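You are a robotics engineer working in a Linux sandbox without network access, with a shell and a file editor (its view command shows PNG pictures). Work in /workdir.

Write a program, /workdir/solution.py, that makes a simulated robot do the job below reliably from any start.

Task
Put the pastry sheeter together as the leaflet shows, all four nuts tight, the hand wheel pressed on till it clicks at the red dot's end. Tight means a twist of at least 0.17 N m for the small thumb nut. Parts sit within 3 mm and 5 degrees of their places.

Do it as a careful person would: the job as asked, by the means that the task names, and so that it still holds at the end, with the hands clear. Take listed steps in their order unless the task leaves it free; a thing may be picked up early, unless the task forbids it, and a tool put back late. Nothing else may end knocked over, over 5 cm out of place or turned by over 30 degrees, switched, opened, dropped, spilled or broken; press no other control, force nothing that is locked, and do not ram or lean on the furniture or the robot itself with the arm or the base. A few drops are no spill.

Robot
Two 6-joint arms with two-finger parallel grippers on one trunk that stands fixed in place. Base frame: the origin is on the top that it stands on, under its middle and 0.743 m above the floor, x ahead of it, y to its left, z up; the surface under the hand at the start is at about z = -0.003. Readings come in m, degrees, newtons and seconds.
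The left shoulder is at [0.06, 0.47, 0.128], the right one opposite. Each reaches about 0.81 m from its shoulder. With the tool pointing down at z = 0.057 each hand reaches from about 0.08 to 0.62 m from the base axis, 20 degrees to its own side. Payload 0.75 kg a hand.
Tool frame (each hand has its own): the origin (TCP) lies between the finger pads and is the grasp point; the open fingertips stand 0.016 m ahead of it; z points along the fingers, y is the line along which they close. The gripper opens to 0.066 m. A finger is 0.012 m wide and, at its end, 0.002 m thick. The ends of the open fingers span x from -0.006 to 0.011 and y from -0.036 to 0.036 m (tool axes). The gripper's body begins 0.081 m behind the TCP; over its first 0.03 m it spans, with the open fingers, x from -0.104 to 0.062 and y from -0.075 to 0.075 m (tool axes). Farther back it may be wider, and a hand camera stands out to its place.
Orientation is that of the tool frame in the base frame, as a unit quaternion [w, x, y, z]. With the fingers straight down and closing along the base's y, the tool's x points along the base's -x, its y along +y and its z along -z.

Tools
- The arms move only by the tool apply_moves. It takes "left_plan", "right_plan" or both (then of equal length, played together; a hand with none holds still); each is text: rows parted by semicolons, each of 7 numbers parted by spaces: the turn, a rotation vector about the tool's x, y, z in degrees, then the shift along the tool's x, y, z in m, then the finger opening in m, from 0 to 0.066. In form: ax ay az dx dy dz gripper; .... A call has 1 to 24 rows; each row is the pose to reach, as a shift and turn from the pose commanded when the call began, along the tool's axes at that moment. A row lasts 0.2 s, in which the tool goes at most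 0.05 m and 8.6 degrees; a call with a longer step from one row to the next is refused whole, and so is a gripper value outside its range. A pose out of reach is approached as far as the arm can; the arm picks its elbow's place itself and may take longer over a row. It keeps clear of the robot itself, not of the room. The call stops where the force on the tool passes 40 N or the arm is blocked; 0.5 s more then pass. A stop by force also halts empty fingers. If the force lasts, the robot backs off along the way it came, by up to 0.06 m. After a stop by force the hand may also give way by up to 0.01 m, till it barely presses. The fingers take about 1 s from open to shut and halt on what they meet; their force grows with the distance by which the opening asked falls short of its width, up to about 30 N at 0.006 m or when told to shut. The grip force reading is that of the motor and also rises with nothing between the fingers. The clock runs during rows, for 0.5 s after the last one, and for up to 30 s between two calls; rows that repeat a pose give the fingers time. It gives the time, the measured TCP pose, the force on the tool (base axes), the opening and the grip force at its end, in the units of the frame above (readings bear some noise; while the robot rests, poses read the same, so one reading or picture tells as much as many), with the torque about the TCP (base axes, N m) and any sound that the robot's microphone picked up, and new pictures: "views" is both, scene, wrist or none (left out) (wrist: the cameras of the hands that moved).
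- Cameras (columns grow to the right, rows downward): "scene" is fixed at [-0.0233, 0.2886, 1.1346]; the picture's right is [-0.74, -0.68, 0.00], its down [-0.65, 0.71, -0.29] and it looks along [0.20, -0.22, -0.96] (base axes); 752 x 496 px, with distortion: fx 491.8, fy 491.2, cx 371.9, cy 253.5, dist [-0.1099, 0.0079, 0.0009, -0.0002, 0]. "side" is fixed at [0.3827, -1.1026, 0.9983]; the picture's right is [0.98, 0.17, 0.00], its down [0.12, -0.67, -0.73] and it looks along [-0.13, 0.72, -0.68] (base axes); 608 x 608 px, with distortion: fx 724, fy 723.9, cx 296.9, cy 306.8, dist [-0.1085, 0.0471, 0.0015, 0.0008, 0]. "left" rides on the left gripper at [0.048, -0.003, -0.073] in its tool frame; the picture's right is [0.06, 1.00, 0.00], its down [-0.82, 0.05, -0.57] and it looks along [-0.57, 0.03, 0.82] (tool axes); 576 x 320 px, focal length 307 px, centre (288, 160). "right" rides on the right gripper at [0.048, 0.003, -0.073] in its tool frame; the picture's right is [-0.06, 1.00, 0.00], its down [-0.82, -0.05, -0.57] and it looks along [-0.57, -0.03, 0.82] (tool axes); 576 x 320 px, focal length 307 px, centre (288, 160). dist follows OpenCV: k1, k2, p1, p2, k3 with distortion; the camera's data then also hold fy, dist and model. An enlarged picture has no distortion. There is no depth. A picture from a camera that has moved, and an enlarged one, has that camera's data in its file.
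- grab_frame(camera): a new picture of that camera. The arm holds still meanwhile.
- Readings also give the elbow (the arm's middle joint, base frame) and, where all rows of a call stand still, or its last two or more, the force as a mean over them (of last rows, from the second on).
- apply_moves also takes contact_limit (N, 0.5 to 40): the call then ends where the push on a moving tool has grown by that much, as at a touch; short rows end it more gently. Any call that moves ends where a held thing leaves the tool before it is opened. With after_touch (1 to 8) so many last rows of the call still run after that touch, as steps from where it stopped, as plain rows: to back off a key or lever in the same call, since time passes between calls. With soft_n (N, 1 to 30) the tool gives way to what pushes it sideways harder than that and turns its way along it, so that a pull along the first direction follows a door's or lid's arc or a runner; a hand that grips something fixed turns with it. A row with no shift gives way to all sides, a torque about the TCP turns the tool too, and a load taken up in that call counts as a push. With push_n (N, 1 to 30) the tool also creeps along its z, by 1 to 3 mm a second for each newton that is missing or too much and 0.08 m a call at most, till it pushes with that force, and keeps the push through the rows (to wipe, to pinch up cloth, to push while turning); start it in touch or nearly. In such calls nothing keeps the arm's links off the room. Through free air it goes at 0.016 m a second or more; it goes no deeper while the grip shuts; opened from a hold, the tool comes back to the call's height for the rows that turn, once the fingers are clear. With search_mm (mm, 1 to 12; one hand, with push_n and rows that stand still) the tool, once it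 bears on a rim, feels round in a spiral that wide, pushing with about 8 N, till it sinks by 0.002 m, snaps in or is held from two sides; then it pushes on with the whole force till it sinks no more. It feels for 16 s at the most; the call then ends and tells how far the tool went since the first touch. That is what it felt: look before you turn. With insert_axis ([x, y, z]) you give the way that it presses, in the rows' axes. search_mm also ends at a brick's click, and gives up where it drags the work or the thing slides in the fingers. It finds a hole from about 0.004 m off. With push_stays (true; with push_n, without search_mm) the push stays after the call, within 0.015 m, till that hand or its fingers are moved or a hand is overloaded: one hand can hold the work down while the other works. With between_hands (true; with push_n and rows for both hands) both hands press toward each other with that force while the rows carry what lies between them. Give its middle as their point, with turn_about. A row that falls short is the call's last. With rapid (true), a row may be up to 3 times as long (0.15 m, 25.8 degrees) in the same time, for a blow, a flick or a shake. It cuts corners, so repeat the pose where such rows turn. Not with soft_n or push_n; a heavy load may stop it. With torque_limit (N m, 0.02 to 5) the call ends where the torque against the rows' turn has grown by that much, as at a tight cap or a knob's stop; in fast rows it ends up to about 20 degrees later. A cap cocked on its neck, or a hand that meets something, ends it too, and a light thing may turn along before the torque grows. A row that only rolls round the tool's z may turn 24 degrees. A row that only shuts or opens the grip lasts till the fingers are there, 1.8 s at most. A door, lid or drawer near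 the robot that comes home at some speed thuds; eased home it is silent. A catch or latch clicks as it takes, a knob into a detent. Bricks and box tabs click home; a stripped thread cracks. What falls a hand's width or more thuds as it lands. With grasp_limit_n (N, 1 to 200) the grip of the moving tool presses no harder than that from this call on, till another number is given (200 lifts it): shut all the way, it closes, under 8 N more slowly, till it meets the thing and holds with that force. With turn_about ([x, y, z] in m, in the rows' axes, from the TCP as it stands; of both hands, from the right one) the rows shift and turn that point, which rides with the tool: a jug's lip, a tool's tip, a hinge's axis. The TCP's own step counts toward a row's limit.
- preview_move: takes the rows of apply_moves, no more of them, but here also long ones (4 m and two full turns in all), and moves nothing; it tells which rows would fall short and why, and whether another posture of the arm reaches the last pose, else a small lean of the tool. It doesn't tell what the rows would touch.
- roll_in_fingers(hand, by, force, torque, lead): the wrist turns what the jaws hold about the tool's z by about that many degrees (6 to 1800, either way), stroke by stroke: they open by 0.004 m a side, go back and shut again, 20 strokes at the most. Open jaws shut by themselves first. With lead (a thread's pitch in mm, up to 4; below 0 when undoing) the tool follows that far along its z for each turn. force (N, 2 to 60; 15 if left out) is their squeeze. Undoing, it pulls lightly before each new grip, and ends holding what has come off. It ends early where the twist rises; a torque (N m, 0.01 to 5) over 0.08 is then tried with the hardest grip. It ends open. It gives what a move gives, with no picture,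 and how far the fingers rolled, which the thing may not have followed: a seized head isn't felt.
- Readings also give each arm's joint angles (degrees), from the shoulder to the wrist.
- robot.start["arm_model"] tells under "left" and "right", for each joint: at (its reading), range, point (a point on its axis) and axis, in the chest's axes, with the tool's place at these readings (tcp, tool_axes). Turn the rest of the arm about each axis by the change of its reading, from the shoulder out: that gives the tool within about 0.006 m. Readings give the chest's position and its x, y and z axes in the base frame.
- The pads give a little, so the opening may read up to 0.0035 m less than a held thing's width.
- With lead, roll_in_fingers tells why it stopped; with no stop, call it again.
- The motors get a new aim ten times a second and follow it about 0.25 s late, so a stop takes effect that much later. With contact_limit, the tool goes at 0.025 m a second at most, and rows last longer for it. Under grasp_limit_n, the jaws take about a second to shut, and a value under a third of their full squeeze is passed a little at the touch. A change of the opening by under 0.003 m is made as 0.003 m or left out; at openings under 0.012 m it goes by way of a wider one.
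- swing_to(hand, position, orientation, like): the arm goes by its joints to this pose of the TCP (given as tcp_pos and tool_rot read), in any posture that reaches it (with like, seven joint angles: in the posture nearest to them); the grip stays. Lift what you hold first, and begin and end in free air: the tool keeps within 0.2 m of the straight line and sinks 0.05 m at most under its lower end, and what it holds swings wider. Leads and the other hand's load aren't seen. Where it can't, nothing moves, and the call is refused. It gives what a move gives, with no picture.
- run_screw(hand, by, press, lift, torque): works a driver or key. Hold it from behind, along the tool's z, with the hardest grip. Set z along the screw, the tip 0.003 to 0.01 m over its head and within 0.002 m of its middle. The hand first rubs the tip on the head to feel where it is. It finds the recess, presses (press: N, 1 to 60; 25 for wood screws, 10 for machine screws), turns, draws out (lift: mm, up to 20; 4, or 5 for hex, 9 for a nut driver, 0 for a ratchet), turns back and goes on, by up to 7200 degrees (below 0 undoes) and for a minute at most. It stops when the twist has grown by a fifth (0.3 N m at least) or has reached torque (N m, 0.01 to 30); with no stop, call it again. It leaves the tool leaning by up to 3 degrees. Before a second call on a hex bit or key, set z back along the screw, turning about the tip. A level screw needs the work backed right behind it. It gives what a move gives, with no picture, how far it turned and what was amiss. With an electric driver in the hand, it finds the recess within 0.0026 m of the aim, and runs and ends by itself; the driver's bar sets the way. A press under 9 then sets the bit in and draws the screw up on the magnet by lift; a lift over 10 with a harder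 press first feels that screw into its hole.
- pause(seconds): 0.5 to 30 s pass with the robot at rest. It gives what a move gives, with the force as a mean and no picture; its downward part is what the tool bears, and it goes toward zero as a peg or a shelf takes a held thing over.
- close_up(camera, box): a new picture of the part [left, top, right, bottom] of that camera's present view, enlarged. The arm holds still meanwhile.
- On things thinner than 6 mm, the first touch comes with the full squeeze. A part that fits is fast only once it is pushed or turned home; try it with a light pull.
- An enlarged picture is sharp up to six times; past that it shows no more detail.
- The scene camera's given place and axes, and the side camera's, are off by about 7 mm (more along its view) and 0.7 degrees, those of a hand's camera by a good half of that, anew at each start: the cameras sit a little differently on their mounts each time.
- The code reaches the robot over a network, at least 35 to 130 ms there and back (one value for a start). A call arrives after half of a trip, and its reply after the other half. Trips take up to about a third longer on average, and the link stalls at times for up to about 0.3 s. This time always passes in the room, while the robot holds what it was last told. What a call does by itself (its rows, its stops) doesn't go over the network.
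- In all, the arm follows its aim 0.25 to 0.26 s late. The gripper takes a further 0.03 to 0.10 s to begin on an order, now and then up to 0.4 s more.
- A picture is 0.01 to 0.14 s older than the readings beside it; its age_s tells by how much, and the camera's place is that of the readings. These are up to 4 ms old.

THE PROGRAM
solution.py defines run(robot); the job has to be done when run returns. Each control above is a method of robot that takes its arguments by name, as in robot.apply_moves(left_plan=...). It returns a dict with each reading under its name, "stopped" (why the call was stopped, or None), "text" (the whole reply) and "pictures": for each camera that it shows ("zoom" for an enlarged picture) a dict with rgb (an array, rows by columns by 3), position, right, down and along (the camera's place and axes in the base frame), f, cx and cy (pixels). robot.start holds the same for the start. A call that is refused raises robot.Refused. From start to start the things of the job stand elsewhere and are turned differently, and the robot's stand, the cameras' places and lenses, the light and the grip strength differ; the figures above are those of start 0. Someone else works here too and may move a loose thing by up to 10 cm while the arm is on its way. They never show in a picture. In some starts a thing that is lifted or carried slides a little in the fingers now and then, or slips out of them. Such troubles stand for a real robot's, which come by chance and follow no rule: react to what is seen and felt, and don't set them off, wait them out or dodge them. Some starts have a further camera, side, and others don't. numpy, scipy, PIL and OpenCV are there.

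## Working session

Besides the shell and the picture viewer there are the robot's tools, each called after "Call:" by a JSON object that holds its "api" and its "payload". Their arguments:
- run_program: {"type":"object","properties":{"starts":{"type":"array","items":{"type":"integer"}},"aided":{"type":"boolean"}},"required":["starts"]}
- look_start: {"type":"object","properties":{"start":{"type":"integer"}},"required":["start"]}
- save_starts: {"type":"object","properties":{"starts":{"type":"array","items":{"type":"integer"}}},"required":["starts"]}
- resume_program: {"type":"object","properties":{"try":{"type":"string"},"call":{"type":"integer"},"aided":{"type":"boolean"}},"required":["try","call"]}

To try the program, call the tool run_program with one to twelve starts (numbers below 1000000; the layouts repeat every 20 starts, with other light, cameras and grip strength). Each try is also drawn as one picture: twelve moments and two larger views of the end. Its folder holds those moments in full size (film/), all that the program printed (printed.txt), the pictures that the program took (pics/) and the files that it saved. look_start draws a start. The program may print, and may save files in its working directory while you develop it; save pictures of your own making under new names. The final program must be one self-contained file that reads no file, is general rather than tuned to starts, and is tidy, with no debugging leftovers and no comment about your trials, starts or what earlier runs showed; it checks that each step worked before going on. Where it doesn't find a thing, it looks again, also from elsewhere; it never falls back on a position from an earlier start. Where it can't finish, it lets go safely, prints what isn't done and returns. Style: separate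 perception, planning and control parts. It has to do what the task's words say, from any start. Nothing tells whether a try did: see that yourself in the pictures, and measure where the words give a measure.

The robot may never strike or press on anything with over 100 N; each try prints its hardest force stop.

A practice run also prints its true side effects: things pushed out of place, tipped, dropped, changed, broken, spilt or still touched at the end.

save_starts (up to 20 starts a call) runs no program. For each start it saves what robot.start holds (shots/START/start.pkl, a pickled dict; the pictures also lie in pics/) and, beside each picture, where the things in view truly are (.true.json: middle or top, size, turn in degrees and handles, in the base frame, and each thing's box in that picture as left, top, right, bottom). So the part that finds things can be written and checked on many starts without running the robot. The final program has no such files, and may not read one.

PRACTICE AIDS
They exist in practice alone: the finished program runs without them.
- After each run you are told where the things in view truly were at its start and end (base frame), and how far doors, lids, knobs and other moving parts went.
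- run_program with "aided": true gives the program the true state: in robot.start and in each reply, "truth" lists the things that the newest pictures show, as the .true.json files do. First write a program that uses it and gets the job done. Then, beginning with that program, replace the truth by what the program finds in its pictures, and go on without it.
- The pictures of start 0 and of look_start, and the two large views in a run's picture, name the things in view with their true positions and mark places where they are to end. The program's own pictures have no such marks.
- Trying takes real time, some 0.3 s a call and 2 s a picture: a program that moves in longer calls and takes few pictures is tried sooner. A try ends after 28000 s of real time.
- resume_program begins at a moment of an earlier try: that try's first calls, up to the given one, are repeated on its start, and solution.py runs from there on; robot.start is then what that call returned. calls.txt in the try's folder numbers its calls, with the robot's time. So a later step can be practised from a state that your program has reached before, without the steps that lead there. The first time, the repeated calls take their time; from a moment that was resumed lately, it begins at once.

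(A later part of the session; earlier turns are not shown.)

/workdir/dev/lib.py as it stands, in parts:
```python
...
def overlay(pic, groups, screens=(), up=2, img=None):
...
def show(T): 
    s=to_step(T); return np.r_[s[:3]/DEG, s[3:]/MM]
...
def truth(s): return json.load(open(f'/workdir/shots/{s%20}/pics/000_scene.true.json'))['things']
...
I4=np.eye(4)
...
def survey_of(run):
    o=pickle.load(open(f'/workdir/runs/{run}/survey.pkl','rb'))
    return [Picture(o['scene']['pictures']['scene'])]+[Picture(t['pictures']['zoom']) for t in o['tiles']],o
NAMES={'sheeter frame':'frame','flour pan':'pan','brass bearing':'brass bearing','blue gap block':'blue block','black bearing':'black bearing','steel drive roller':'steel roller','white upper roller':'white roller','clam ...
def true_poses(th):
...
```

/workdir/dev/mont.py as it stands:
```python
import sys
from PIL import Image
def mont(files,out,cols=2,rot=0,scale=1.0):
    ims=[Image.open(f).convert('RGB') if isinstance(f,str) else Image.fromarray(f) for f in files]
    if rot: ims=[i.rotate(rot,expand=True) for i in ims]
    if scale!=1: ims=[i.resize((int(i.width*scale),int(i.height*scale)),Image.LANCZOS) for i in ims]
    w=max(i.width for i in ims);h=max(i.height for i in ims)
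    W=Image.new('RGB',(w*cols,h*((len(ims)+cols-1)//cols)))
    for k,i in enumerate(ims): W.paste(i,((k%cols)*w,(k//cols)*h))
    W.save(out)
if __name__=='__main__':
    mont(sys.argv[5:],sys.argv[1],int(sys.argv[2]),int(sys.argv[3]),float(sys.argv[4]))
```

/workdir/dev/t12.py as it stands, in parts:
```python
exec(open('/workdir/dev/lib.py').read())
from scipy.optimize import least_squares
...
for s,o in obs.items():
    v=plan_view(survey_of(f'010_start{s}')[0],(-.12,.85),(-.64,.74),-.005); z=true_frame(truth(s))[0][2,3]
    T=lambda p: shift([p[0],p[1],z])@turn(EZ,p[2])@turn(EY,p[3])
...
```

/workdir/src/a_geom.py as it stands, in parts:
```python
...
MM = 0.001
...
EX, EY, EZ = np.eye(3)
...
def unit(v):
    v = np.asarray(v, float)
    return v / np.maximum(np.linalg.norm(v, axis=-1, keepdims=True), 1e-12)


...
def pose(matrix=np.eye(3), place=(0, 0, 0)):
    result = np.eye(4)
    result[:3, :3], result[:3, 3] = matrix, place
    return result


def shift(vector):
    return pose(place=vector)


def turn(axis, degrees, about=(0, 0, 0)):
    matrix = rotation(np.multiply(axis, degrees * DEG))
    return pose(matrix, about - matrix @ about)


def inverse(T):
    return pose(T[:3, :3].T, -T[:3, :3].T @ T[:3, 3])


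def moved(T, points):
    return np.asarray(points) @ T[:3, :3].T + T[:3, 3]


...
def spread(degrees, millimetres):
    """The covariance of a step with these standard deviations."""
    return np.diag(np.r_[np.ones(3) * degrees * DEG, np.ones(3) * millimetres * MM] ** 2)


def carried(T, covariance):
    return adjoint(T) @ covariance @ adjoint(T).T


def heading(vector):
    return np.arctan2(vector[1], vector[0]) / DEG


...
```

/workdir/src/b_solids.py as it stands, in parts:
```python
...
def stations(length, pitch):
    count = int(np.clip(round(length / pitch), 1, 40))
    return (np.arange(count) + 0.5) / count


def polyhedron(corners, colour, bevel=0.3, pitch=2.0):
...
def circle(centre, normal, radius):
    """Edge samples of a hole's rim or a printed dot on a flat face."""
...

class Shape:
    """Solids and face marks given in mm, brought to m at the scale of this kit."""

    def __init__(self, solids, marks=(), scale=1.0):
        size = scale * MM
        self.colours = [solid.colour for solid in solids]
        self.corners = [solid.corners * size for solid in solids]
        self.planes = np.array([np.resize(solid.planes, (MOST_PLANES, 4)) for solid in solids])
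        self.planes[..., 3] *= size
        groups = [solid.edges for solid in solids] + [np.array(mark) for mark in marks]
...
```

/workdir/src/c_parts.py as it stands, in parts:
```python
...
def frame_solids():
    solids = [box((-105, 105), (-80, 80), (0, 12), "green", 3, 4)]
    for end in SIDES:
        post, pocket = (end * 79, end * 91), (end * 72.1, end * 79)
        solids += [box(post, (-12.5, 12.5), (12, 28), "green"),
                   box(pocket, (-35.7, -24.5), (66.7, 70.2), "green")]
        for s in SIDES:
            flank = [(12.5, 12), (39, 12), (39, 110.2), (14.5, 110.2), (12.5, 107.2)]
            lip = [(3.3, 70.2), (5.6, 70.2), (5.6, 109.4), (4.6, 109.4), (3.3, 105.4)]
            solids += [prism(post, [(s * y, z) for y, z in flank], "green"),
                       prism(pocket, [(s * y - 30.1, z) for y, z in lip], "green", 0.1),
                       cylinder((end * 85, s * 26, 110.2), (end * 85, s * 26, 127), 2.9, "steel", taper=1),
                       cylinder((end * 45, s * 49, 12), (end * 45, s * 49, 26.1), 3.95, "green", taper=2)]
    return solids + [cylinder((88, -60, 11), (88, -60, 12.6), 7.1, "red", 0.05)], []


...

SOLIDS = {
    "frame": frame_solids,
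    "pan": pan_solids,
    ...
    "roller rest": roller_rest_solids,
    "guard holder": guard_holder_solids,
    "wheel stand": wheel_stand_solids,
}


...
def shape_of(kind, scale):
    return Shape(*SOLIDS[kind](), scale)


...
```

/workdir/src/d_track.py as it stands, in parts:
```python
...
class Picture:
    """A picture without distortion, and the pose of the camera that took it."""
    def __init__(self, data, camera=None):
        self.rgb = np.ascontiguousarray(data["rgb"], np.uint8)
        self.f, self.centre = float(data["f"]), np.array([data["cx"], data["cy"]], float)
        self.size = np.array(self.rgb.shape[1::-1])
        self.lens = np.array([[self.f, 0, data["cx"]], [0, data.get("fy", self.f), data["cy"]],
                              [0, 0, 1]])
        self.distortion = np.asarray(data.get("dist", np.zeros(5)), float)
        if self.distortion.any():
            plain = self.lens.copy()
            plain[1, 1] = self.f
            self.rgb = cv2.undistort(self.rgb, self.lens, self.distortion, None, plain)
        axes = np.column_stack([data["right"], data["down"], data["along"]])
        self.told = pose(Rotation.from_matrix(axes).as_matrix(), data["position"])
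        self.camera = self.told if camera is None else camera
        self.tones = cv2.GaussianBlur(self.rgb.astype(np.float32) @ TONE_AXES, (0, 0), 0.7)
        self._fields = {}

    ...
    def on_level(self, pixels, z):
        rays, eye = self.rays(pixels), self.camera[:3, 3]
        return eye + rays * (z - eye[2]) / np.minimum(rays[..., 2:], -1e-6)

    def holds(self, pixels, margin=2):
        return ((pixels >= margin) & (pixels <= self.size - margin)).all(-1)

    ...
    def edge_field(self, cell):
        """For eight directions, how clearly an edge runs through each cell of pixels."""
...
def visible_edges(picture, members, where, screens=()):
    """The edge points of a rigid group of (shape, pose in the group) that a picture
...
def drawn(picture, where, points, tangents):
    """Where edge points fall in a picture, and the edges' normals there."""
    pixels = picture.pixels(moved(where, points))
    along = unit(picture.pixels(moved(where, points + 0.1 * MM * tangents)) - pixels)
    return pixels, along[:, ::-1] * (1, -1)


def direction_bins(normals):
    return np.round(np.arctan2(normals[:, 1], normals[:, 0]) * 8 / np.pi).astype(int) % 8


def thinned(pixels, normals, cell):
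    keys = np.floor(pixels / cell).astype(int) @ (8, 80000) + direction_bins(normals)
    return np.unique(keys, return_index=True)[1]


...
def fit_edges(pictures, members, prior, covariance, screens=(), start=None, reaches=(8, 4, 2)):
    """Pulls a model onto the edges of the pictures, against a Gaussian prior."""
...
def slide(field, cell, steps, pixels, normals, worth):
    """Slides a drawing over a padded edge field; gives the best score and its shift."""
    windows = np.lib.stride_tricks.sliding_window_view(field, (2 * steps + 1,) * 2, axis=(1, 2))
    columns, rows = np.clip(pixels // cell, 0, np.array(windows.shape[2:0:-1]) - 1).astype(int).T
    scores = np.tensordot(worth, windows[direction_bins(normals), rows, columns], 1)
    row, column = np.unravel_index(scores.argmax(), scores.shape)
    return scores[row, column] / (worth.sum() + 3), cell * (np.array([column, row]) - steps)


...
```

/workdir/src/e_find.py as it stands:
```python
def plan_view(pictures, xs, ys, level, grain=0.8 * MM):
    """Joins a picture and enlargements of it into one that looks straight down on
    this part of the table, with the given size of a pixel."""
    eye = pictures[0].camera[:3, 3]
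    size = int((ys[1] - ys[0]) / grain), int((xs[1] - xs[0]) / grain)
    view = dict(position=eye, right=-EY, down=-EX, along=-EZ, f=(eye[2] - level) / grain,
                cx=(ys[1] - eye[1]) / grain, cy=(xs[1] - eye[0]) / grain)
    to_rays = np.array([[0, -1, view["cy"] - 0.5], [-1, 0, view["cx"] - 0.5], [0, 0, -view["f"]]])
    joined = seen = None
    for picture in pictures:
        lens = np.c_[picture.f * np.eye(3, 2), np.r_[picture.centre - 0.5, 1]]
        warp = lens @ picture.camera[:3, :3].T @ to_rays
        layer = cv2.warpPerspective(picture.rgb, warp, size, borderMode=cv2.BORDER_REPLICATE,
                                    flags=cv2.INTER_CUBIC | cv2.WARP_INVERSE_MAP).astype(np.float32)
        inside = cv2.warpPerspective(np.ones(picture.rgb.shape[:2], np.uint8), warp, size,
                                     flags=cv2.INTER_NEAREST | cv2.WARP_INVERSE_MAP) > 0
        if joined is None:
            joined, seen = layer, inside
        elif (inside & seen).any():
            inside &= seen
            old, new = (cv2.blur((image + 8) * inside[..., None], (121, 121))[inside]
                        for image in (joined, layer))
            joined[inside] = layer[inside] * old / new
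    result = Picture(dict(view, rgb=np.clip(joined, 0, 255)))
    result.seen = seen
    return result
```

View /workdir/dev/m.png

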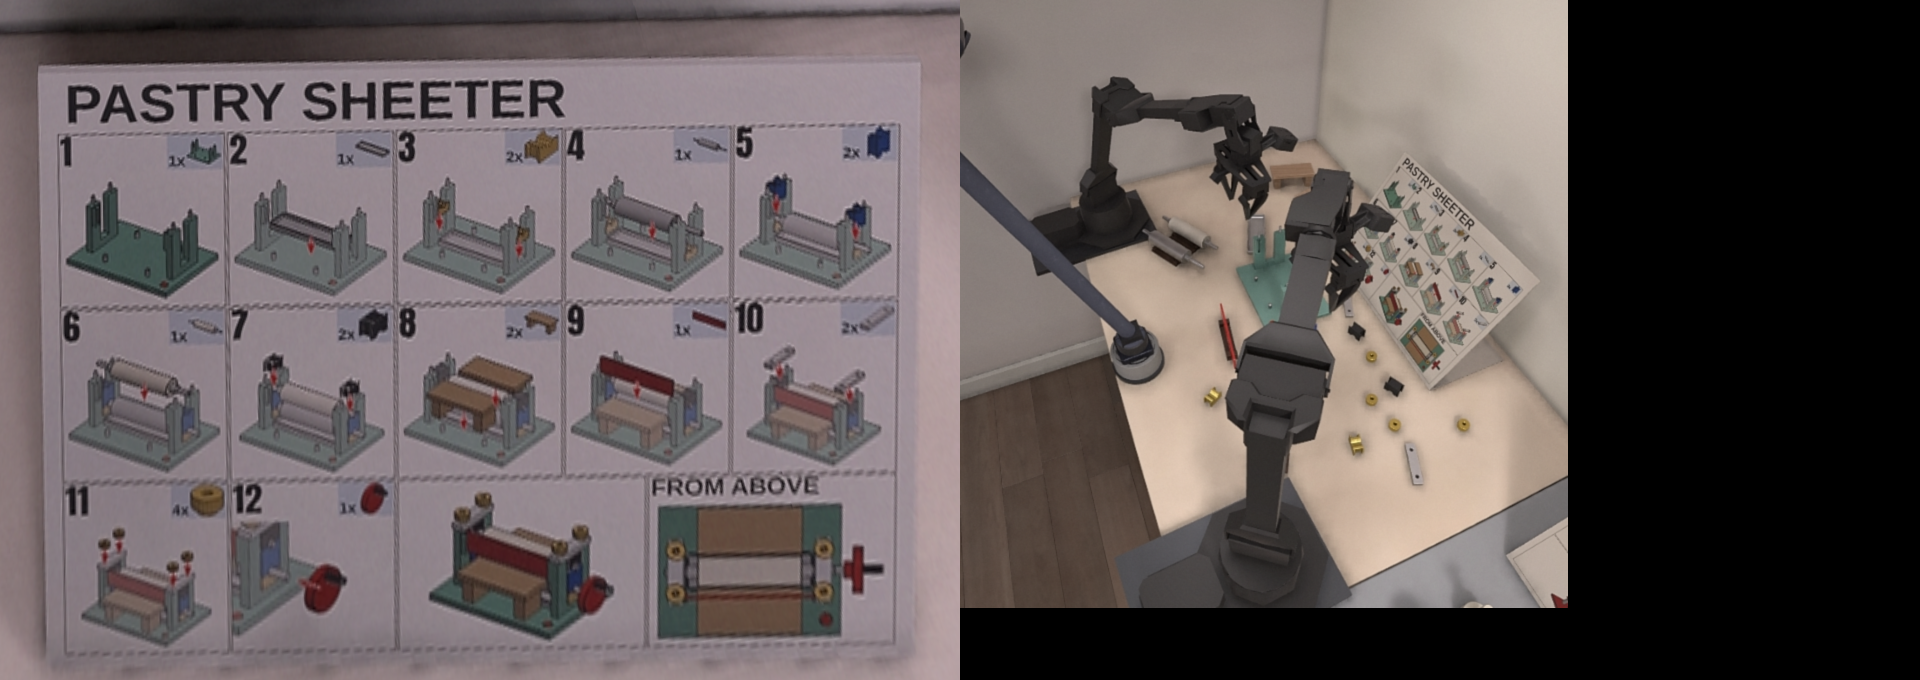

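```bash
cd /workdir && python3 - <<'E'
s=open('src/c_parts.py').read()
s=s.replace('''SOLIDS = {
''','''def leaflet_solids():
    """The leaflet leans back along x; its printed grid serves as marks."""
    up, face = np.array([0.53, 0, 0.848]), np.array([-0.848, 0, 0.53])
    rules = [line(h * up - 209 * EY, h * up + 209 * EY, face) for h in (90, 178, 265)]
    rules += [line(y * EY + 90 * up, y * EY + 265 * up, face) for y in (-126, -42, 42, 126)]
    corners = [y * EY + h * up + x * EX for y in (-218, 218) for h, x in ((0, 0), (298, 0), (0, 120))]
    return [polyhedron(corners, "white", 0.01, 8)], rules


SOLIDS = {
''').replace('''    "wheel stand": wheel_stand_solids,
''','''    "wheel stand": wheel_stand_solids,
    "leaflet": leaflet_solids,
''').replace('3.95, "green"','3.95, "steel"')
open('src/c_parts.py','w').write(s)
s=open('src/b_solids.py').read()
s=s.replace('''class Shape:
''','''def line(start, end, normal):
    """Edge samples of a printed line."""
    return [np.r_[start + s * (end - start), unit(end - start), normal, normal, 0, 0]
            for s in stations(np.linalg.norm(end - start), 8)]


class Shape:
''')
open('src/b_solids.py','w').write(s)
E
cat >> src/e_find.py <<'E'
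# Colours against the table's, as logarithms of brightness, red to green and green
# to blue: the usual value, then how far it may stray.
HUE_AXES = np.array([[1 / 3, 1, 0], [1 / 3, -1, 1], [1 / 3, 0, -1]], np.float32)
COLOURS = {
    "table": ((-0.05, 0, 0), (0.25, 0.05, 0.05)),
    "black": ((-1.1, -0.01, -0.06), (0.35, 0.08, 0.09)),
    "steel": ((-0.05, -0.03, -0.085), (0.35, 0.06, 0.07)),
    "white": ((0.08, 0, -0.05), (0.18, 0.06, 0.07)),
    "wood": ((-0.25, 0.1, 0.13), (0.25, 0.07, 0.1)),
    "brass": ((-0.3, 0.13, 0.42), (0.3, 0.11, 0.17)),
    "green": ((-0.25, -0.28, -0.01), (0.3, 0.11, 0.09)),
    "blue": ((-0.77, -0.3, -0.5), (0.35, 0.22, 0.2)),
    "red": ((-0.7, 0.75, 0.03), (0.35, 0.3, 0.2)),
    "brown": ((-1.0, 0.13, 0.02), (0.35, 0.1, 0.1)),
}


def hues(picture):
    """Each pixel's colour against that of the table, which fills most of a picture."""
    logs = np.log(picture.rgb + np.float32(10)) @ HUE_AXES
    some = logs[::4, ::4][picture.seen[::4, ::4]]
    return logs - np.median(some[some[:, 0] >= np.quantile(some[:, 0], 0.4)], 0)


def likeness(values, colour):
    usual, stray = COLOURS[colour]
    return np.exp(-0.5 * (((values - usual) / stray) ** 2).sum(-1))


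def silhouette(picture, shape, where, colour=None):
    mask = np.zeros(picture.rgb.shape[:2], np.uint8)
    for corners, own in zip(shape.corners, shape.colours):
        corners = moved(where, corners)
        if colour in (None, own) and moved(inverse(picture.camera), corners)[:, 2].min() > 0.01:
            cv2.fillConvexPoly(mask, cv2.convexHull(picture.pixels(corners).astype(np.int32)), 1)
    return mask


def colour_agreement(picture, shades, shape, where, screens=()):
    """From 0 to 1: has the picture the shape's main colour where the shape stands?"""
    mask = cv2.erode(silhouette(picture, shape, where, shape.colours[0]), None) > 0
    for screen, T, _ in screens:
        mask &= silhouette(picture, screen, T) == 0
    if mask.sum() < 20:
        return 0.0
    return float(likeness(np.median(shades[mask], 0), shape.colours[0]) ** 0.12)


class Search:
    """Looks for things in a plan view; what has been found is ruled out for the next."""

    def __init__(self, view, level):
        self.view, self.level, self.shades = view, level, hues(view)
        self.grain = (view.camera[2, 3] - level) / view.f
        self.taken = ~view.seen
        edges = (view.edge_field(2).max(0) > 0.4).astype(np.uint8)
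        busy = cv2.morphologyEx(edges, cv2.MORPH_CLOSE, np.ones((29, 29), np.uint8))
        self.small = cv2.resize(self.shades, None, fx=0.25, fy=0.25, interpolation=cv2.INTER_AREA)
        self.busy = self.shrunk(busy)

    def shrunk(self, mask):
        return cv2.resize(mask.astype(np.float32), self.small.shape[1::-1], interpolation=cv2.INTER_AREA)

    def rule_out(self, shape, where):
        self.taken |= silhouette(self.view, shape, where) > 0

    def patches(self, shape, count):
        """The pixels at which patches of about the shape's colour and size lie."""
        like = likeness(self.small, shape.colours[0])
        like = like / (like + likeness(self.small, "table") + 0.05)
        like *= self.busy * (1 - self.shrunk(self.taken))
        size = np.sqrt(np.prod(np.sort(shape.high - shape.low)[1:])) / self.grain / 4
        blobs = cv2.GaussianBlur(like, (0, 0), 0.3 * size) - cv2.GaussianBlur(like, (0, 0), 0.7 * size)
        least = max(0.02, 0.25 * blobs.max())
        for _ in range(count):
            _, value, _, peak = cv2.minMaxLoc(blobs)
            if value < least:
                return
            cv2.circle(blobs, peak, int(0.5 * size + 2), 0, -1)
            yield 4 * np.array(peak) + 2

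    def best_drawings(self, members, lies, pixel):
        """Slides the drawing of each way to lie over a patch; gives (score, pose) pairs."""
        shape = members[0][0]
        cell = int(np.clip(round(shape.radius / self.grain / 18), 2, 8))
        steps = int((0.3 * shape.radius + 6 * MM) / self.grain / cell) + 1
        field = np.pad(self.view.edge_field(cell), ((0, 0), (steps, steps), (steps, steps)))
        tried = []
        for lie in lies:
            middle = moved(lie, shape.middle)
            spot = self.view.on_level(pixel, self.level + middle[2])
            where = shift(spot - middle) @ lie
            points, tangents, rim = visible_edges(self.view, members, where)
            pixels, normals = drawn(self.view, where, points, tangents)
            keep = thinned(pixels, normals, cell)
            worth = np.where(rim[keep], 1.0, 0.4).astype(np.float32)
            score, offset = slide(field, cell, steps, pixels[keep], normals[keep], worth)
            tried.append((score, shift(self.view.on_level(pixel + offset, spot[2]) - middle) @ lie))
        return sorted(tried, key=lambda entry: -entry[0])[:3]

    def find(self, members, lies, count=1, size_doubt=0.015):
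        """The best fits of a model that lies on the table in one of the given ways."""
        shape = members[0][0]
        drawings = [entry for pixel in self.patches(shape, 6 + 3 * count)
                    for entry in self.best_drawings(members, lies, pixel)]
        fits = []
        for _, where in sorted(drawings, key=lambda entry: -entry[0])[:4 + 4 * count]:
            sight = np.r_[0, 0, 0, moved(inverse(where), self.view.camera[:3, 3])] * size_doubt
            doubt = carried(pose(where[:3, :3].T), spread((1, 1, 5), 4)) + np.outer(sight, sight)
            reaches = (16, 8, 4, 2) if size_doubt > 0.02 else (6, 3, 2)
            fit = fit_edges([self.view], members, where, doubt, reaches=reaches)
            covered = silhouette(self.view, shape, fit.where) > 0
            if covered.any() and self.taken[covered].mean() < 0.5:
                fit.score *= colour_agreement(self.view, self.shades, shape, fit.where)
                fits.append(fit)
        kept = []
        for fit in sorted(fits, key=lambda fit: -fit.score):
            pixel = self.view.pixels(moved(fit.where, shape.middle))
            if all(np.linalg.norm(pixel - other) * self.grain > 0.6 * shape.radius for _, other in kept):
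                kept.append((fit, pixel))
        return [fit for fit, _ in kept]

    def size_of(self, where):
        """A model that was fitted above or below the table is of another size: gives
        that size, and the pose that it has on the table."""
        eye = self.view.camera[:3, 3]
        size = (eye[2] - self.level) / (eye[2] - where[2, 3])
        return size, pose(where[:3, :3], eye + size * (where[:3, 3] - eye))


E
sed -i 's/^        self._fields = {}/        self.seen = np.ones(self.rgb.shape[:2], bool)\n        self._fields = {}/' src/d_track.py
cat > dev/t13.py <<'E'
exec(open('/workdir/dev/lib.py').read())
def spun(T,span,step): return [turn(EZ,a)@T for a in np.arange(-span/2,span/2,step)]
ims=[]
for s in map(int,sys.argv[1:]):
    tp,k0=true_poses(truth(s)); t=time.time()
    v=plan_view(survey_of(f'010_start{s}')[0],(-.12,.8),(-.6,.6),-.005); S=Search(v,-.005); G=[]
    f=S.find([(shape_of('frame',1.0),I4)],spun(I4,180,5),1,.06); k,W=S.size_of(f[0].where); k=round(k,3); print(s,'frame',k,k0,[round(x.score,2) for x in f],show(W),time.time()-t); S.rule_out(shape_of('frame',k),W); G.append(([(shape_of('frame',k),I4)],W))
    f=S.find([(shape_of('leaflet',1.0),I4)],spun(I4,30,1.5),1,.06); kl,W=S.size_of(f[0].where); print('leaflet',kl,[round(x.score,2) for x in f],show(W)); S.rule_out(shape_of('leaflet',kl),W); G.append(([(shape_of('leaflet',kl),I4)],W))
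    for kind,n,z,span,step,extra in [('wheel',1,35.6,360,7.5,('wheel stand',shift([-.002,0,-.0356*k]))),('guard',1,6,180,3,('guard holder',shift([0,0,-.006*k]))),('blue block',2,0,180,9,0),('board',2,0,180,4,0),('nut',4,0,1,1,0),('brass bearing',2,0,180,9,0),('black bearing',2,0,180,9,0),('white roller',1,23.9,180,4,0),('steel roller',1,23.9,360,4,0),('pan',1,0,180,4,0),('bar',2,0,180,5,0)]:
        M=[(shape_of(kind,k),I4)]+([(shape_of(extra[0],k),extra[1])] if extra else []); t=time.time()
        f=S.find(M,spun(shift([0,0,z*k*MM]),span,step),n); print('  ',kind,np.array([x.score for x in f[:n]]),np.array([x.score for x in f[n:n+1]]),'%.1fs'%(time.time()-t),end='')
        for x in f[:n]:
            G.append((M,x.where))
            for sh,T in M: S.rule_out(sh,x.where@T)
    print(); ims.append(overlay(v,G,up=1))
mont(ims,'dev/m.png',2,0,.5)
E
python3 dev/t13.py 20 21 22 23
```

```text
20 frame 1.002 0.937 [np.float64(0.25), np.float64(0.14)] [  0.23   0.79  80.07 307.67  16.33  -5.  ] 3.843430280685425
leaflet 0.9752375158762744 [np.float64(0.41)] [  -0.37   -0.37    1.72  496.83 -101.95   -5.  ]
   wheel [0.36] [0.33] 1.0s   guard [0.59] [0.22] 1.1s   blue block [0.53 0.52] [0.31] 1.0s   board [0.76 0.41] [0.26] 1.0s   nut [0.39 0.34 0.32 0.26] [0.21] 0.1s   brass bearing [0.41 0.34] [] 0.2s   black bearing [0.59 0.29] [0.18] 0.6s   white roller [0.65] [0.41] 0.7s   steel roller [0.39] [0.34] 0.9s   pan [0.51] [0.43] 0.8s   bar [0.61 0.58] [0.28] 0.7s
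21 frame 1.01 1.002 [np.float64(0.47), np.float64(0.17), np.float64(0.16), np.float64(0.12)] [ -0.53  -0.24 -94.98 365.47  43.07  -5.  ] 4.260919809341431
leaflet 0.9977170530711673 [np.float64(0.58), np.float64(0.45)] [  -0.74   -0.2    -3.74  527.03 -118.62   -5.  ]
   wheel [0.5] [0.18] 1.2s   guard [0.69] [] 1.2s   blue block [0.59 0.56] [0.29] 1.0s   board [0.67 0.53] [] 0.8s   nut [0.53 0.53 0.48 0.48] [0.23] 0.1s   brass bearing [0.55 0.53] [] 0.3s   black bearing [0.53 0.46] [0.36] 0.5s   white roller [0.37] [0.26] 0.7s   steel roller [0.41] [0.38] 0.8s   pan [0.33] [0.29] 0.6s   bar [0.74 0.51] [0.5] 0.6s
22 frame 0.977 0.933 [np.float64(0.2), np.float64(0.18), np.float64(0.14)] [ -1.41  -2.15 -93.36 610.42 -31.03  -5.  ] 3.990935802459717
leaflet 0.985852875543152 [np.float64(0.38), np.float64(0.2)] [  -1.85   -1.01   -2.75  438.63 -147.82   -5.  ]
   wheel [0.43] [0.19] 1.2s   guard [0.62] [] 1.3s   blue block [0.57 0.56] [0.2] 1.2s   board [0.47 0.46] [0.19] 0.6s   nut [0.62 0.59 0.56 0.55] [0.21] 0.2s   brass bearing [0.35 0.35] [] 0.4s   black bearing [0.63 0.56] [0.24] 0.6s   white roller [0.36] [0.18] 0.7s   steel roller [0.39] [0.35] 0.9s   pan [0.34] [0.34] 0.7s   bar [0.54 0.33] [0.29] 0.7s
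23 frame 0.987 1.08 [np.float64(0.16), np.float64(0.16), np.float64(0.15), np.float64(0.12)] [   0.39    0.26   85.05  687.17 -158.5    -5.  ] 4.037311553955078
leaflet 1.0060927143046328 [np.float64(0.56), np.float64(0.52)] [  1.33   1.22   0.27 619.69  -4.78  -5.  ]
   wheel [0.39] [0.23] 1.2s   guard [0.61] [0.16] 1.3s   blue block [0.68 0.66] [0.34] 1.1s   board [0.62 0.48] [0.33] 0.9s   nut [0.59 0.58 0.54 0.5 ] [0.28] 0.2s   brass bearing [0.44 0.43] [] 0.7s   black bearing [0.62 0.49] [0.24] 0.7s   white roller [0.4] [0.18] 0.8s   steel roller [0.37] [0.22] 0.9s   pan [0.38] [0.32] 0.7s   bar [0.59 0.32] [0.06] 0.7s
```

```bash
cd /workdir && python3 - <<'E'
s=open('src/e_find.py').read()
s=s.replace("(0.3 * shape.radius + 6 * MM)","(0.55 * shape.radius + 4 * MM)")
s=s.replace("def find(self, members, lies, count=1, size_doubt=0.015):","def find(self, members, lies, count=1, spare=6):").replace("6 + 3 * count)","spare + 3 * count)")
s=s.replace("* size_doubt","* 0.015").replace("""            reaches = (16, 8, 4, 2) if size_doubt > 0.02 else (6, 3, 2)
""","""            reaches = (12, 6, 3, 2) if shape.radius > 0.05 else (6, 3, 2)
""")
i=s.index("    def size_of")
s=s[:i]+'''    def find_with_size(self, kind, lies):
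        """Finds a thing of unknown size; gives the score, the size and the pose.

        A model that fits above or below the table is too small or too large by as much."""
        fits = [(fit, size) for size in (0.94, 1.0, 1.06)
                for fit in self.find([(shape_of(kind, size), np.eye(4))], lies, spare=0)]
        if not fits:
            return 0.0, None, None
        fit, size = max(fits, key=lambda entry: entry[0].score)
        eye = self.view.camera[:3, 3]
        growth = (eye[2] - self.level) / (eye[2] - fit.where[2, 3])
        place = eye + growth * (fit.where[:3, 3] - eye)
        return fit.score, round(size * growth, 3), shift(place) @ turn(EZ, heading(fit.where[:3, 0]))


'''
open('src/e_find.py','w').write(s)
s=open('dev/t13.py').read().split('\n')
i=[n for n,l in enumerate(s) if "shape_of('frame',1.0)" in l][0]
s[i:i+2]=["    sc,kl,W=S.find_with_size('leaflet',spun(I4,30,1.5)); print(s,'leaflet',round(sc,2),kl,show(W)); S.rule_out(shape_of('leaflet',kl),W); G.append(([(shape_of('leaflet',kl),I4)],W))",
"    sc,k,W=S.find_with_size('frame',spun(I4,180,5)); print('frame',round(sc,2),k,k0,show(W),time.time()-t); S.rule_out(shape_of('frame',k),W); G.append(([(shape_of('frame',k),I4)],W))"]
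open('dev/t13.py','w').write('\n'.join(s))
E
python3 dev/t13.py 20 21 22 23
```

```text
20 leaflet 0.61 0.91 [  0.     0.     1.74 496.28 -83.25  -5.  ]
frame 0.45 0.935 0.937 [  0.     0.    78.48 310.19  10.19  -5.  ] 6.855064392089844
   wheel [0.52] [0.3] 1.1s   guard [0.66] [0.17] 1.2s   blue block [0.57 0.56] [0.34] 1.0s   board [0.78 0.63] [] 0.8s   nut [0.56 0.54 0.48 0.46] [0.21] 0.1s   brass bearing [0.53 0.42] [] 0.4s   black bearing [0.64 0.6 ] [0.24] 0.5s   white roller [0.66] [0.24] 0.7s   steel roller [0.35] [0.27] 1.0s   pan [0.52] [0.27] 0.7s   bar [0.58 0.57] [0.54] 0.6s
21 leaflet 0.52 1.002 [   0.      0.     -3.48  524.63 -118.08   -5.  ]
frame 0.45 0.925 1.002 [   0.      0.     -3.33  256.64 -649.85   -5.  ] 5.328246116638184
   wheel [0.5] [0.31] 1.0s   guard [0.62] [] 1.1s   blue block [0.58 0.53] [0.32] 0.9s   board [0.67 0.55] [] 0.7s   nut [0.59 0.53 0.51 0.48] [0.28] 0.1s   brass bearing [0.5  0.47] [] 0.4s   black bearing [0.53 0.43] [0.24] 0.5s   white roller [0.41] [0.16] 0.7s   steel roller [0.44] [0.23] 1.1s   pan [0.36] [0.18] 0.7s   bar [0.74 0.72] [0.55] 0.6s
22 leaflet 0.45 1.009 [   0.      0.      0.62  438.95 -152.32   -5.  ]
frame 0.46 0.946 0.933 [  0.     0.    90.15 241.25  14.61  -5.  ] 5.506655931472778
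   wheel [0.44] [0.19] 1.0s   guard [0.63] [] 1.2s   blue block [0.59 0.58] [0.21] 1.0s   board [0.61 0.46] [] 0.5s   nut [0.66 0.65 0.6  0.6 ] [0.23] 0.1s   brass bearing [0.37 0.35] [] 0.3s   black bearing [0.63 0.56] [0.31] 0.5s   white roller [0.34] [0.25] 0.7s   steel roller [0.39] [0.22] 1.0s   pan [0.34] [0.34] 0.6s   bar [0.54 0.3 ] [0.3] 0.6s
23 leaflet 0.7 1.0 [  0.     0.    -0.39 618.87 -89.08  -5.  ]
frame 0.45 1.087 1.08 [  0.     0.   -13.25 381.04  39.38  -5.  ] 5.324698448181152
   wheel [0.4] [0.27] 1.2s   guard [0.66] [] 1.1s   blue block [0.68 0.67] [0.23] 1.0s   board [0.61 0.51] [0.36] 1.0s   nut [0.63 0.63 0.63 0.62] [0.31] 0.2s   brass bearing [0.5  0.46] [] 0.6s   black bearing [0.62 0.49] [0.25] 0.6s   white roller [0.71] [0.24] 0.7s   steel roller [0.33] [0.28] 0.9s   pan [0.37] [0.35] 0.7s   bar [0.53 0.33] [0.28] 0.4s
```

View /workdir/dev/m.png

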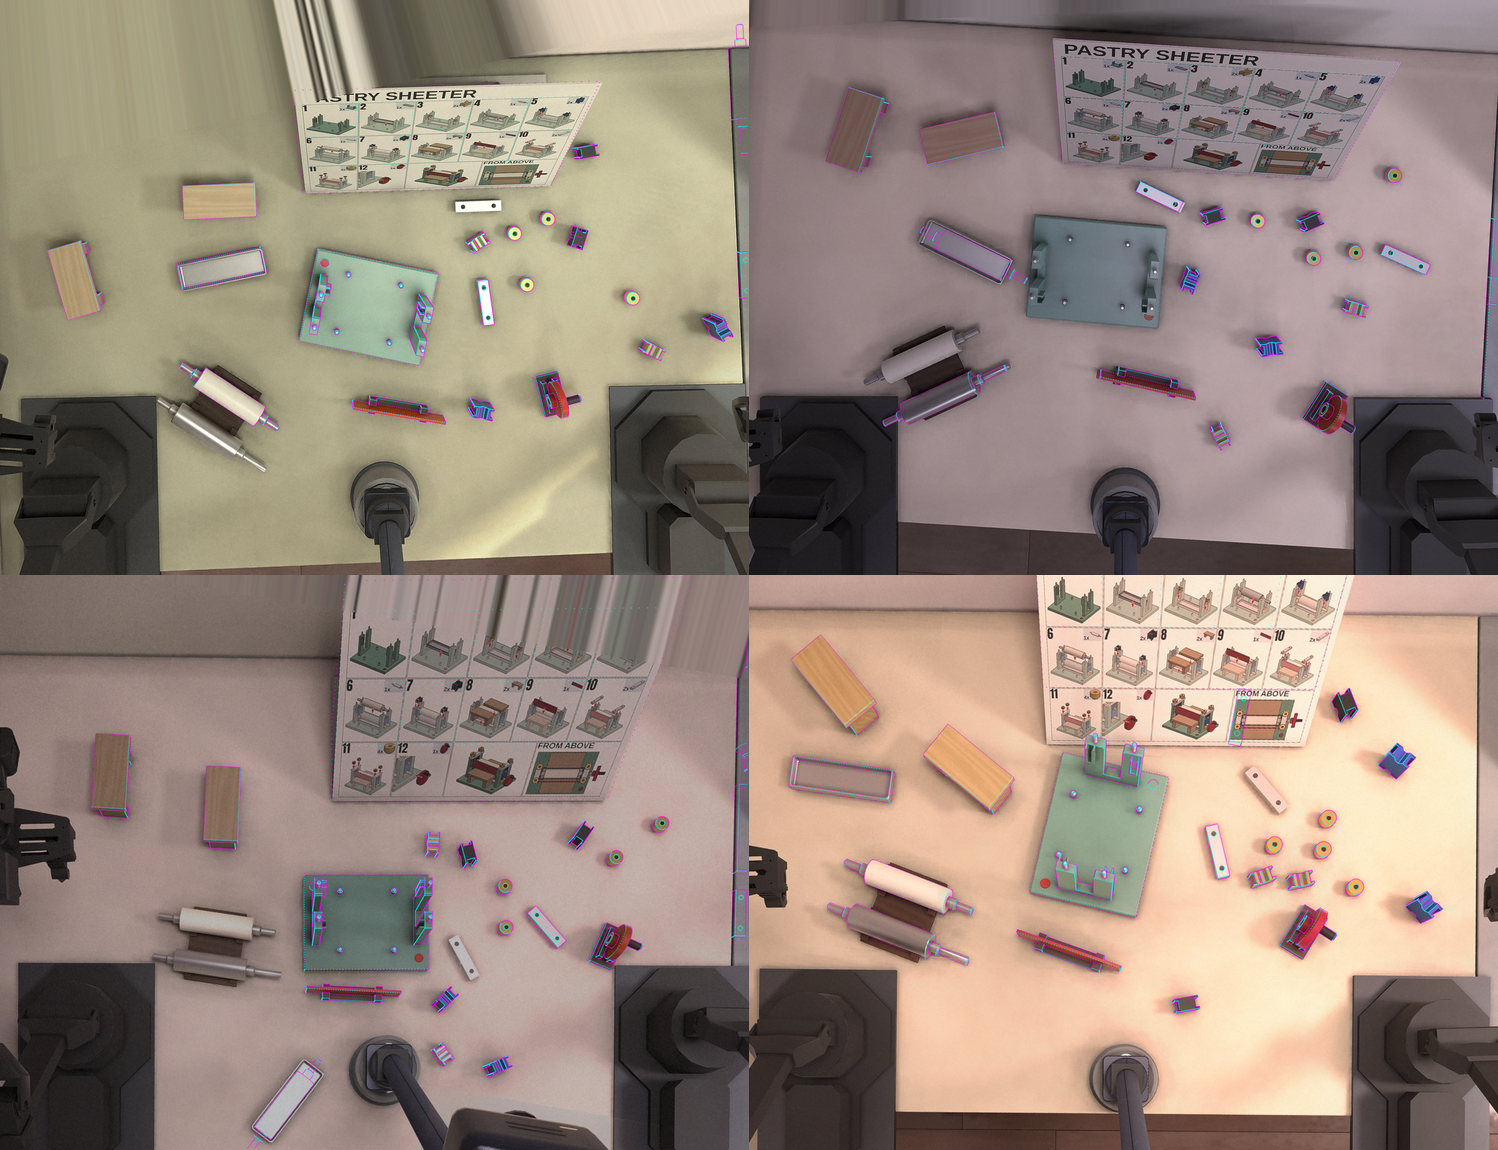

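```bash
cd /workdir && python3 - <<'E'
s=open('src/e_find.py').read()
s=s.replace('''    result = Picture(dict(view''','''    joined[~seen] = cv2.blur(joined, (61, 61))[~seen]
    result = Picture(dict(view''')
s=s.replace('''        self.busy = self.shrunk(busy)''','''        self.busy = self.shrunk(cv2.morphologyEx(busy, cv2.MORPH_OPEN, np.ones((6, 6), np.uint8)))''')
s=s.replace("max(0) > 0.4)","max(0) > 0.35)")
s=s.replace('''        like = like / (like + likeness(self.small, "table") + 0.05)
        like *= self.busy * (1 - self.shrunk(self.taken))
''','''        distinct = 1 - likeness(np.array(COLOURS["table"][0]), shape.colours[0]) ** 0.25
        like = (distinct * like / (like + likeness(self.small, "table") + 0.05)
                + (1 - distinct) * like ** 0.25 * self.busy) * (1 - self.shrunk(self.taken))
''')
s=s.replace('''        self.taken |= silhouette(self.view, shape, where) > 0
''','''        self.taken |= cv2.dilate(silhouette(self.view, shape, where), np.ones((9, 9), np.uint8)) > 0

    def share_in_view(self, shape, where):
        return self.view.holds(self.view.pixels(moved(where, shape.edges[::5, :3]))).mean()
''')
s=s.replace('''            tried.append((score, shift(self.view.on_level(pixel + offset, spot[2]) - middle) @ lie))''','''            tried.append((score * self.share_in_view(shape, where),
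                          shift(self.view.on_level(pixel + offset, spot[2]) - middle) @ lie))''')
s=s.replace('''                fits.append(fit)
''','''                fit.score *= self.share_in_view(shape, fit.where)
                fits.append(fit)
''')
open('src/e_find.py','w').write(s)
s=open('dev/t13.py').read()
s=s.replace("(-.12,.8),(-.6,.6)","(-.14,.9),(-.62,.62)").replace(",('white roller',1,23.9,180,4,0),('steel roller',1,23.9,360,4,0),('pan',1,0,180,4,0),",",('white roller',1,23.9,180,3,0),('steel roller',1,23.9,360,3,0),('pan',1,0,180,3,0),").replace("2,0,.5)","2,0,.4)")
open('dev/t13.py','w').write(s)
E
python3 dev/t13.py 20 21 22 23
```

```text
20 leaflet 0.58 0.927 [  0.     0.     1.72 496.18 -78.75  -5.  ]
frame 0.44 0.935 0.937 [  0.     0.    78.47 310.19  10.17  -5.  ] 6.680187702178955
   wheel [0.52] [0.19] 1.1s   guard [0.66] [0.19] 1.3s   blue block [0.58 0.56] [0.32] 1.1s   board [0.77 0.62] [] 0.9s   nut [0.57 0.54 0.48 0.47] [0.22] 0.2s   brass bearing [0.52 0.41] [] 0.5s   black bearing [0.63 0.58] [0.3] 0.6s   white roller [0.2] [] 1.0s   steel roller [0.39] [0.28] 1.5s   pan [0.31] [0.22] 1.0s   bar [0.59 0.35] [0.32] 0.7s
21 leaflet 0.58 0.998 [   0.      0.     -3.69  527.11 -118.88   -5.  ]
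frame 0.44 1.01 1.002 [  0.     0.    85.03 365.5   43.07  -5.  ] 6.660151243209839
   wheel [0.5] [0.14] 1.1s   guard [0.68] [] 1.2s   blue block [0.61 0.57] [0.25] 1.0s   board [0.67 0.49] [] 1.0s   nut [0.57 0.54 0.5  0.49] [0.2] 0.2s   brass bearing [0.52 0.51] [] 0.5s   black bearing [0.53 0.46] [0.33] 0.6s   white roller [0.37] [] 0.9s   steel roller [0.6] [0.18] 1.1s   pan [0.26] [0.25] 0.9s   bar [0.74 0.34] [] 0.6s
22 leaflet 0.36 1.009 [   0.      0.      0.87  443.73 -151.54   -5.  ]
frame 0.46 0.946 0.933 [  0.     0.   -89.89 241.2   14.62  -5.  ] 6.160534620285034
   wheel [0.44] [0.19] 1.1s   guard [0.63] [] 1.2s   blue block [0.59 0.56] [0.19] 1.0s   board [0.62 0.47] [] 0.9s   nut [0.67 0.64 0.57 0.57] [0.21] 0.1s   brass bearing [0.39 0.35] [] 0.3s   black bearing [0.62 0.59] [0.28] 0.6s   white roller [0.33] [0.26] 0.9s   steel roller [0.56] [0.27] 1.5s   pan [0.36] [0.34] 1.0s   bar [0.55 0.3 ] [0.29] 0.7s
23 leaflet 0.56 0.978 [  0.     0.    -0.72 527.43 -89.69  -5.  ]
frame 0.45 1.087 1.08 [  0.     0.   -13.25 381.04  39.39  -5.  ] 6.27918004989624
   wheel [0.4] [0.18] 1.2s   guard [0.66] [] 1.2s   blue block [0.67 0.66] [0.28] 1.0s   board [0.61 0.51] [] 1.1s   nut [0.67 0.64 0.64 0.63] [0.28] 0.2s   brass bearing [0.51 0.46] [] 0.5s   black bearing [0.65 0.51] [0.24] 0.6s   white roller [0.7] [] 1.0s   steel roller [0.48] [0.35] 1.3s   pan [0.38] [] 1.0s   bar [0.33 0.29] [0.23] 0.5s
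```

```bash
cd /workdir && python3 - <<'E'
import sys; sys.argv=['',20,21,22,23]
s=open('dev/t13.py').read().replace("        M=[(shape_of(kind,k),I4)]+","""        if kind=='white roller':
            l=np.dstack([likeness(S.small,'steel')**.25*S.busy*(1-S.shrunk(S.taken))]*3); l=(l*255).astype(np.uint8).copy(); l[...,2]=S.busy*255
            for p in S.patches(shape_of(kind,k),9): cv2.circle(l,tuple(int(x) for x in p//4),3,(255,0,0),-1)
            ims.append(l); break
        M=[(shape_of(kind,k),I4)]+""").replace("ims.append(overlay(v,G,up=1))","").replace("2,0,.4)","4,0,1)")
print=lambda *a,**k:0
exec(s)
E
```

```text
(no output)
```

View /workdir/dev/m.png

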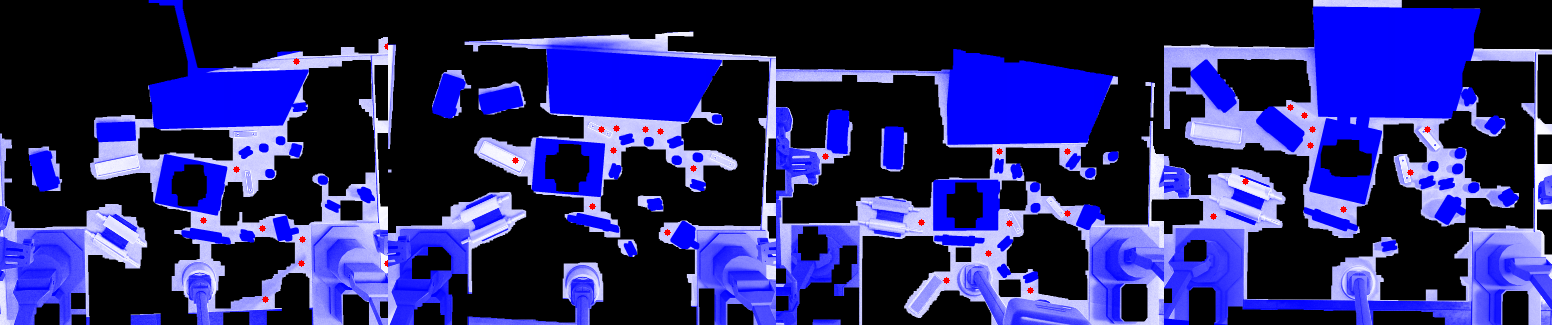

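```bash
cd /workdir && python3 - <<'E'
s=open('src/d_track.py').read()
s=s.replace('''gives the best score and its shift."""''','''gives the score of each shift."""')
s=s.replace('''    scores = np.tensordot(worth, windows[direction_bins(normals), rows, columns], 1)
    row, column = np.unravel_index(scores.argmax(), scores.shape)
    return scores[row, column] / (worth.sum() + 3), cell * (np.array([column, row]) - steps)
''','''    return np.tensordot(worth / (worth.sum() + 3), windows[direction_bins(normals), rows, columns], 1)
''')
s=s.replace('''        score, offset = slide(field, cell, steps, bent, normals, worth)
        tried.append((score * (1 - 0.005 * amounts @ amounts), bent + offset))
''','''        _, score, _, peak = cv2.minMaxLoc(slide(field, cell, steps, bent, normals, worth))
        tried.append((score * (1 - 0.005 * amounts @ amounts), bent + cell * (np.array(peak) - steps)))
''')
open('src/d_track.py','w').write(s)
s=open('src/e_find.py').read()
i=s.index("class Search:"); j=s.index("    def find_with_size")
s=s[:i]+'''class Search:
    """Looks for things in a plan view; what has been found is ruled out for the next."""

    def __init__(self, view, level):
        self.view, self.level, self.shades = view, level, hues(view)
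        self.grain = (view.camera[2, 3] - level) / view.f
        self.taken = ~view.seen

    def rule_out(self, shape, where):
        self.taken |= silhouette(self.view, shape, where) > 0

    def share_in_view(self, shape, where):
        return self.view.holds(self.view.pixels(moved(where, shape.edges[::5, :3]))).mean()

    def presence(self, colour, cell):
        """For each cell of pixels, whether there is something of this colour near it."""
        shades = cv2.blur(self.shades, (3, 3))[cell // 2::cell, cell // 2::cell]
        like = likeness(shades, colour) * ~self.taken[cell // 2::cell, cell // 2::cell]
        like = cv2.dilate(like, np.ones((5, 5), np.uint8))
        return (like > 0.08) * like ** 0.12

    def rough_poses(self, members, lies, count):
        """Slides the drawing of each way to lie over the view, piece by piece, as the
        perspective changes from one to the next."""
        view, shape = self.view, members[0][0]
        cell = int(np.clip(round(shape.radius / self.grain / 15), 2, 10))
        height = np.ptp(moved(lies[0], np.vstack(shape.corners))[:, 2])
        steps = int(np.clip(2 * view.f * self.grain / height, 12, 50))
        field = np.pad(view.edge_field(cell), ((0, 0), (steps, steps), (steps, steps)))
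        presence = np.pad(self.presence(shape.colours[0], cell), steps)
        scores, ways = np.zeros(presence.shape), np.zeros(presence.shape, int)
        open_cells = presence > 0
        while open_cells.any():
            density = cv2.blur(open_cells.astype(np.float32), (2 * steps + 1,) * 2)
            column, row = cv2.minMaxLoc(cv2.blur(density, (9, 9))[steps:-steps, steps:-steps])[3]
            piece = np.s_[row:row + 2 * steps + 1, column:column + 2 * steps + 1]
            if not open_cells[piece].any():
                break
            for way, lie in enumerate(lies):
                where = self.laid_at(shape, lie, cell * (np.array([column, row]) + 0.5))
                points, tangents, rim = visible_edges(view, members, where)
                pixels, normals = drawn(view, where, points, tangents)
                keep = thinned(pixels, normals, 2 * cell)
                worth = np.where(rim[keep], 1.0, 0.4).astype(np.float32)
                local = slide(field, cell, steps, pixels[keep], normals[keep], worth)
                local *= presence[piece] * self.share_in_view(shape, where)
                ways[piece][local > scores[piece]] = way
                scores[piece] = np.maximum(scores[piece], local)
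            open_cells[piece] = False
        for _ in range(count):
            _, score, _, peak = cv2.minMaxLoc(scores)
            if score > 0:
                cv2.circle(scores, peak, 4, 0, -1)
                yield self.laid_at(shape, lies[ways[peak[::-1]]], cell * (np.array(peak) - steps + 0.5))

    def laid_at(self, shape, lie, pixel):
        middle = moved(lie, shape.middle)
        return shift(self.view.on_level(pixel, self.level + middle[2]) - middle) @ lie

    def find(self, members, lies, count=1):
        """The fits of a model that lies on the table in one of the given ways, best first."""
        shape, fits = members[0][0], []
        for where in self.rough_poses(members, lies, 5 + 5 * count):
            sight = np.r_[0, 0, 0, moved(inverse(where), self.view.camera[:3, 3])] * 0.015
            doubt = carried(pose(where[:3, :3].T), spread((1, 1, 5), 4)) + np.outer(sight, sight)
            reaches = (12, 6, 3, 2) if shape.radius > 0.12 else (6, 4, 3, 2)
            fit = fit_edges([self.view], members, where, doubt, reaches=reaches)
            covered = silhouette(self.view, shape, fit.where) > 0
            if covered.any() and self.taken[covered].mean() < 0.5:
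                fit.score *= colour_agreement(self.view, self.shades, shape, fit.where)
                fit.score *= self.share_in_view(shape, fit.where)
                fits.append(fit)
        kept = []
        for fit in sorted(fits, key=lambda fit: -fit.score):
            pixel = self.view.pixels(moved(fit.where, shape.middle))
            if all(np.linalg.norm(pixel - other) * self.grain > 0.6 * shape.radius for _, other in kept):
                kept.append((fit, pixel))
        return [fit for fit, _ in kept]

'''+s[j:].replace(", spare=0","")
s=s.replace('''    "table": ((-0.05, 0, 0), (0.25, 0.05, 0.05)),\n''','')
open('src/e_find.py','w').write(s)
E
python3 dev/t13.py 20 21 22 23
```

```text
20 leaflet 0.58 0.927 [  0.     0.     1.72 496.18 -78.75  -5.  ]
frame 0.44 0.935 0.937 [  0.     0.    78.47 310.19  10.17  -5.  ] 6.594780921936035
   wheel [0.52] [0.19] 1.0s   guard [0.66] [0.19] 1.2s   blue block [0.58 0.56] [0.32] 1.0s   board [0.77 0.62] [] 0.9s   nut [0.57 0.54 0.48 0.47] [0.22] 0.2s   brass bearing [0.52 0.41] [] 0.4s   black bearing [0.63 0.58] [0.3] 0.6s   white roller [0.2] [] 0.9s   steel roller [0.39] [0.28] 1.4s   pan [0.31] [0.22] 0.9s   bar [0.59 0.35] [0.32] 0.7s
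21 leaflet 0.58 0.998 [   0.      0.     -3.69  527.11 -118.88   -5.  ]
frame 0.44 1.01 1.002 [  0.     0.    85.03 365.5   43.07  -5.  ] 6.247915744781494
   wheel [0.5] [0.14] 1.1s   guard [0.68] [] 1.2s   blue block [0.61 0.57] [0.25] 1.0s   board [0.67 0.49] [] 1.0s   nut [0.57 0.54 0.5  0.49] [0.2] 0.2s   brass bearing [0.52 0.51] [] 0.4s   black bearing [0.53 0.46] [0.33] 0.6s   white roller [0.37] [] 0.9s   steel roller [0.6] [0.18] 1.1s   pan [0.26] [0.25] 0.8s   bar [0.74 0.34] [] 0.6s
22 leaflet 0.36 1.009 [   0.      0.      0.87  443.73 -151.54   -5.  ]
frame 0.46 0.946 0.933 [  0.     0.   -89.89 241.2   14.62  -5.  ] 6.756701707839966
   wheel [0.44] [0.19] 1.2s   guard [0.63] [] 1.3s   blue block [0.59 0.56] [0.19] 1.1s   board [0.62 0.47] [] 0.9s   nut [0.67 0.64 0.57 0.57] [0.21] 0.1s   brass bearing [0.39 0.35] [] 0.3s   black bearing [0.62 0.59] [0.28] 0.6s   white roller [0.33] [0.26] 1.0s   steel roller [0.56] [0.27] 1.5s   pan [0.36] [0.34] 1.0s   bar [0.55 0.3 ] [0.29] 0.7s
23 leaflet 0.56 0.978 [  0.     0.    -0.72 527.43 -89.69  -5.  ]
frame 0.45 1.087 1.08 [  0.     0.   -13.25 381.04  39.39  -5.  ] 6.644639492034912
   wheel [0.4] [0.18] 1.3s   guard [0.66] [] 1.3s   blue block [0.67 0.66] [0.28] 1.1s   board [0.61 0.51] [] 1.1s   nut [0.67 0.64 0.64 0.63] [0.28] 0.2s   brass bearing [0.51 0.46] [] 0.5s   black bearing [0.65 0.51] [0.24] 0.6s   white roller [0.7] [] 0.9s   steel roller [0.48] [0.35] 1.3s   pan [0.38] [] 0.9s   bar [0.33 0.29] [0.23] 0.4s  File "<stdin>", line 2
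    s=s.replace('''gives the best score and its shift."""''','''gives the score of each shift."""')
               ^
SyntaxError: '(' was never closed
```

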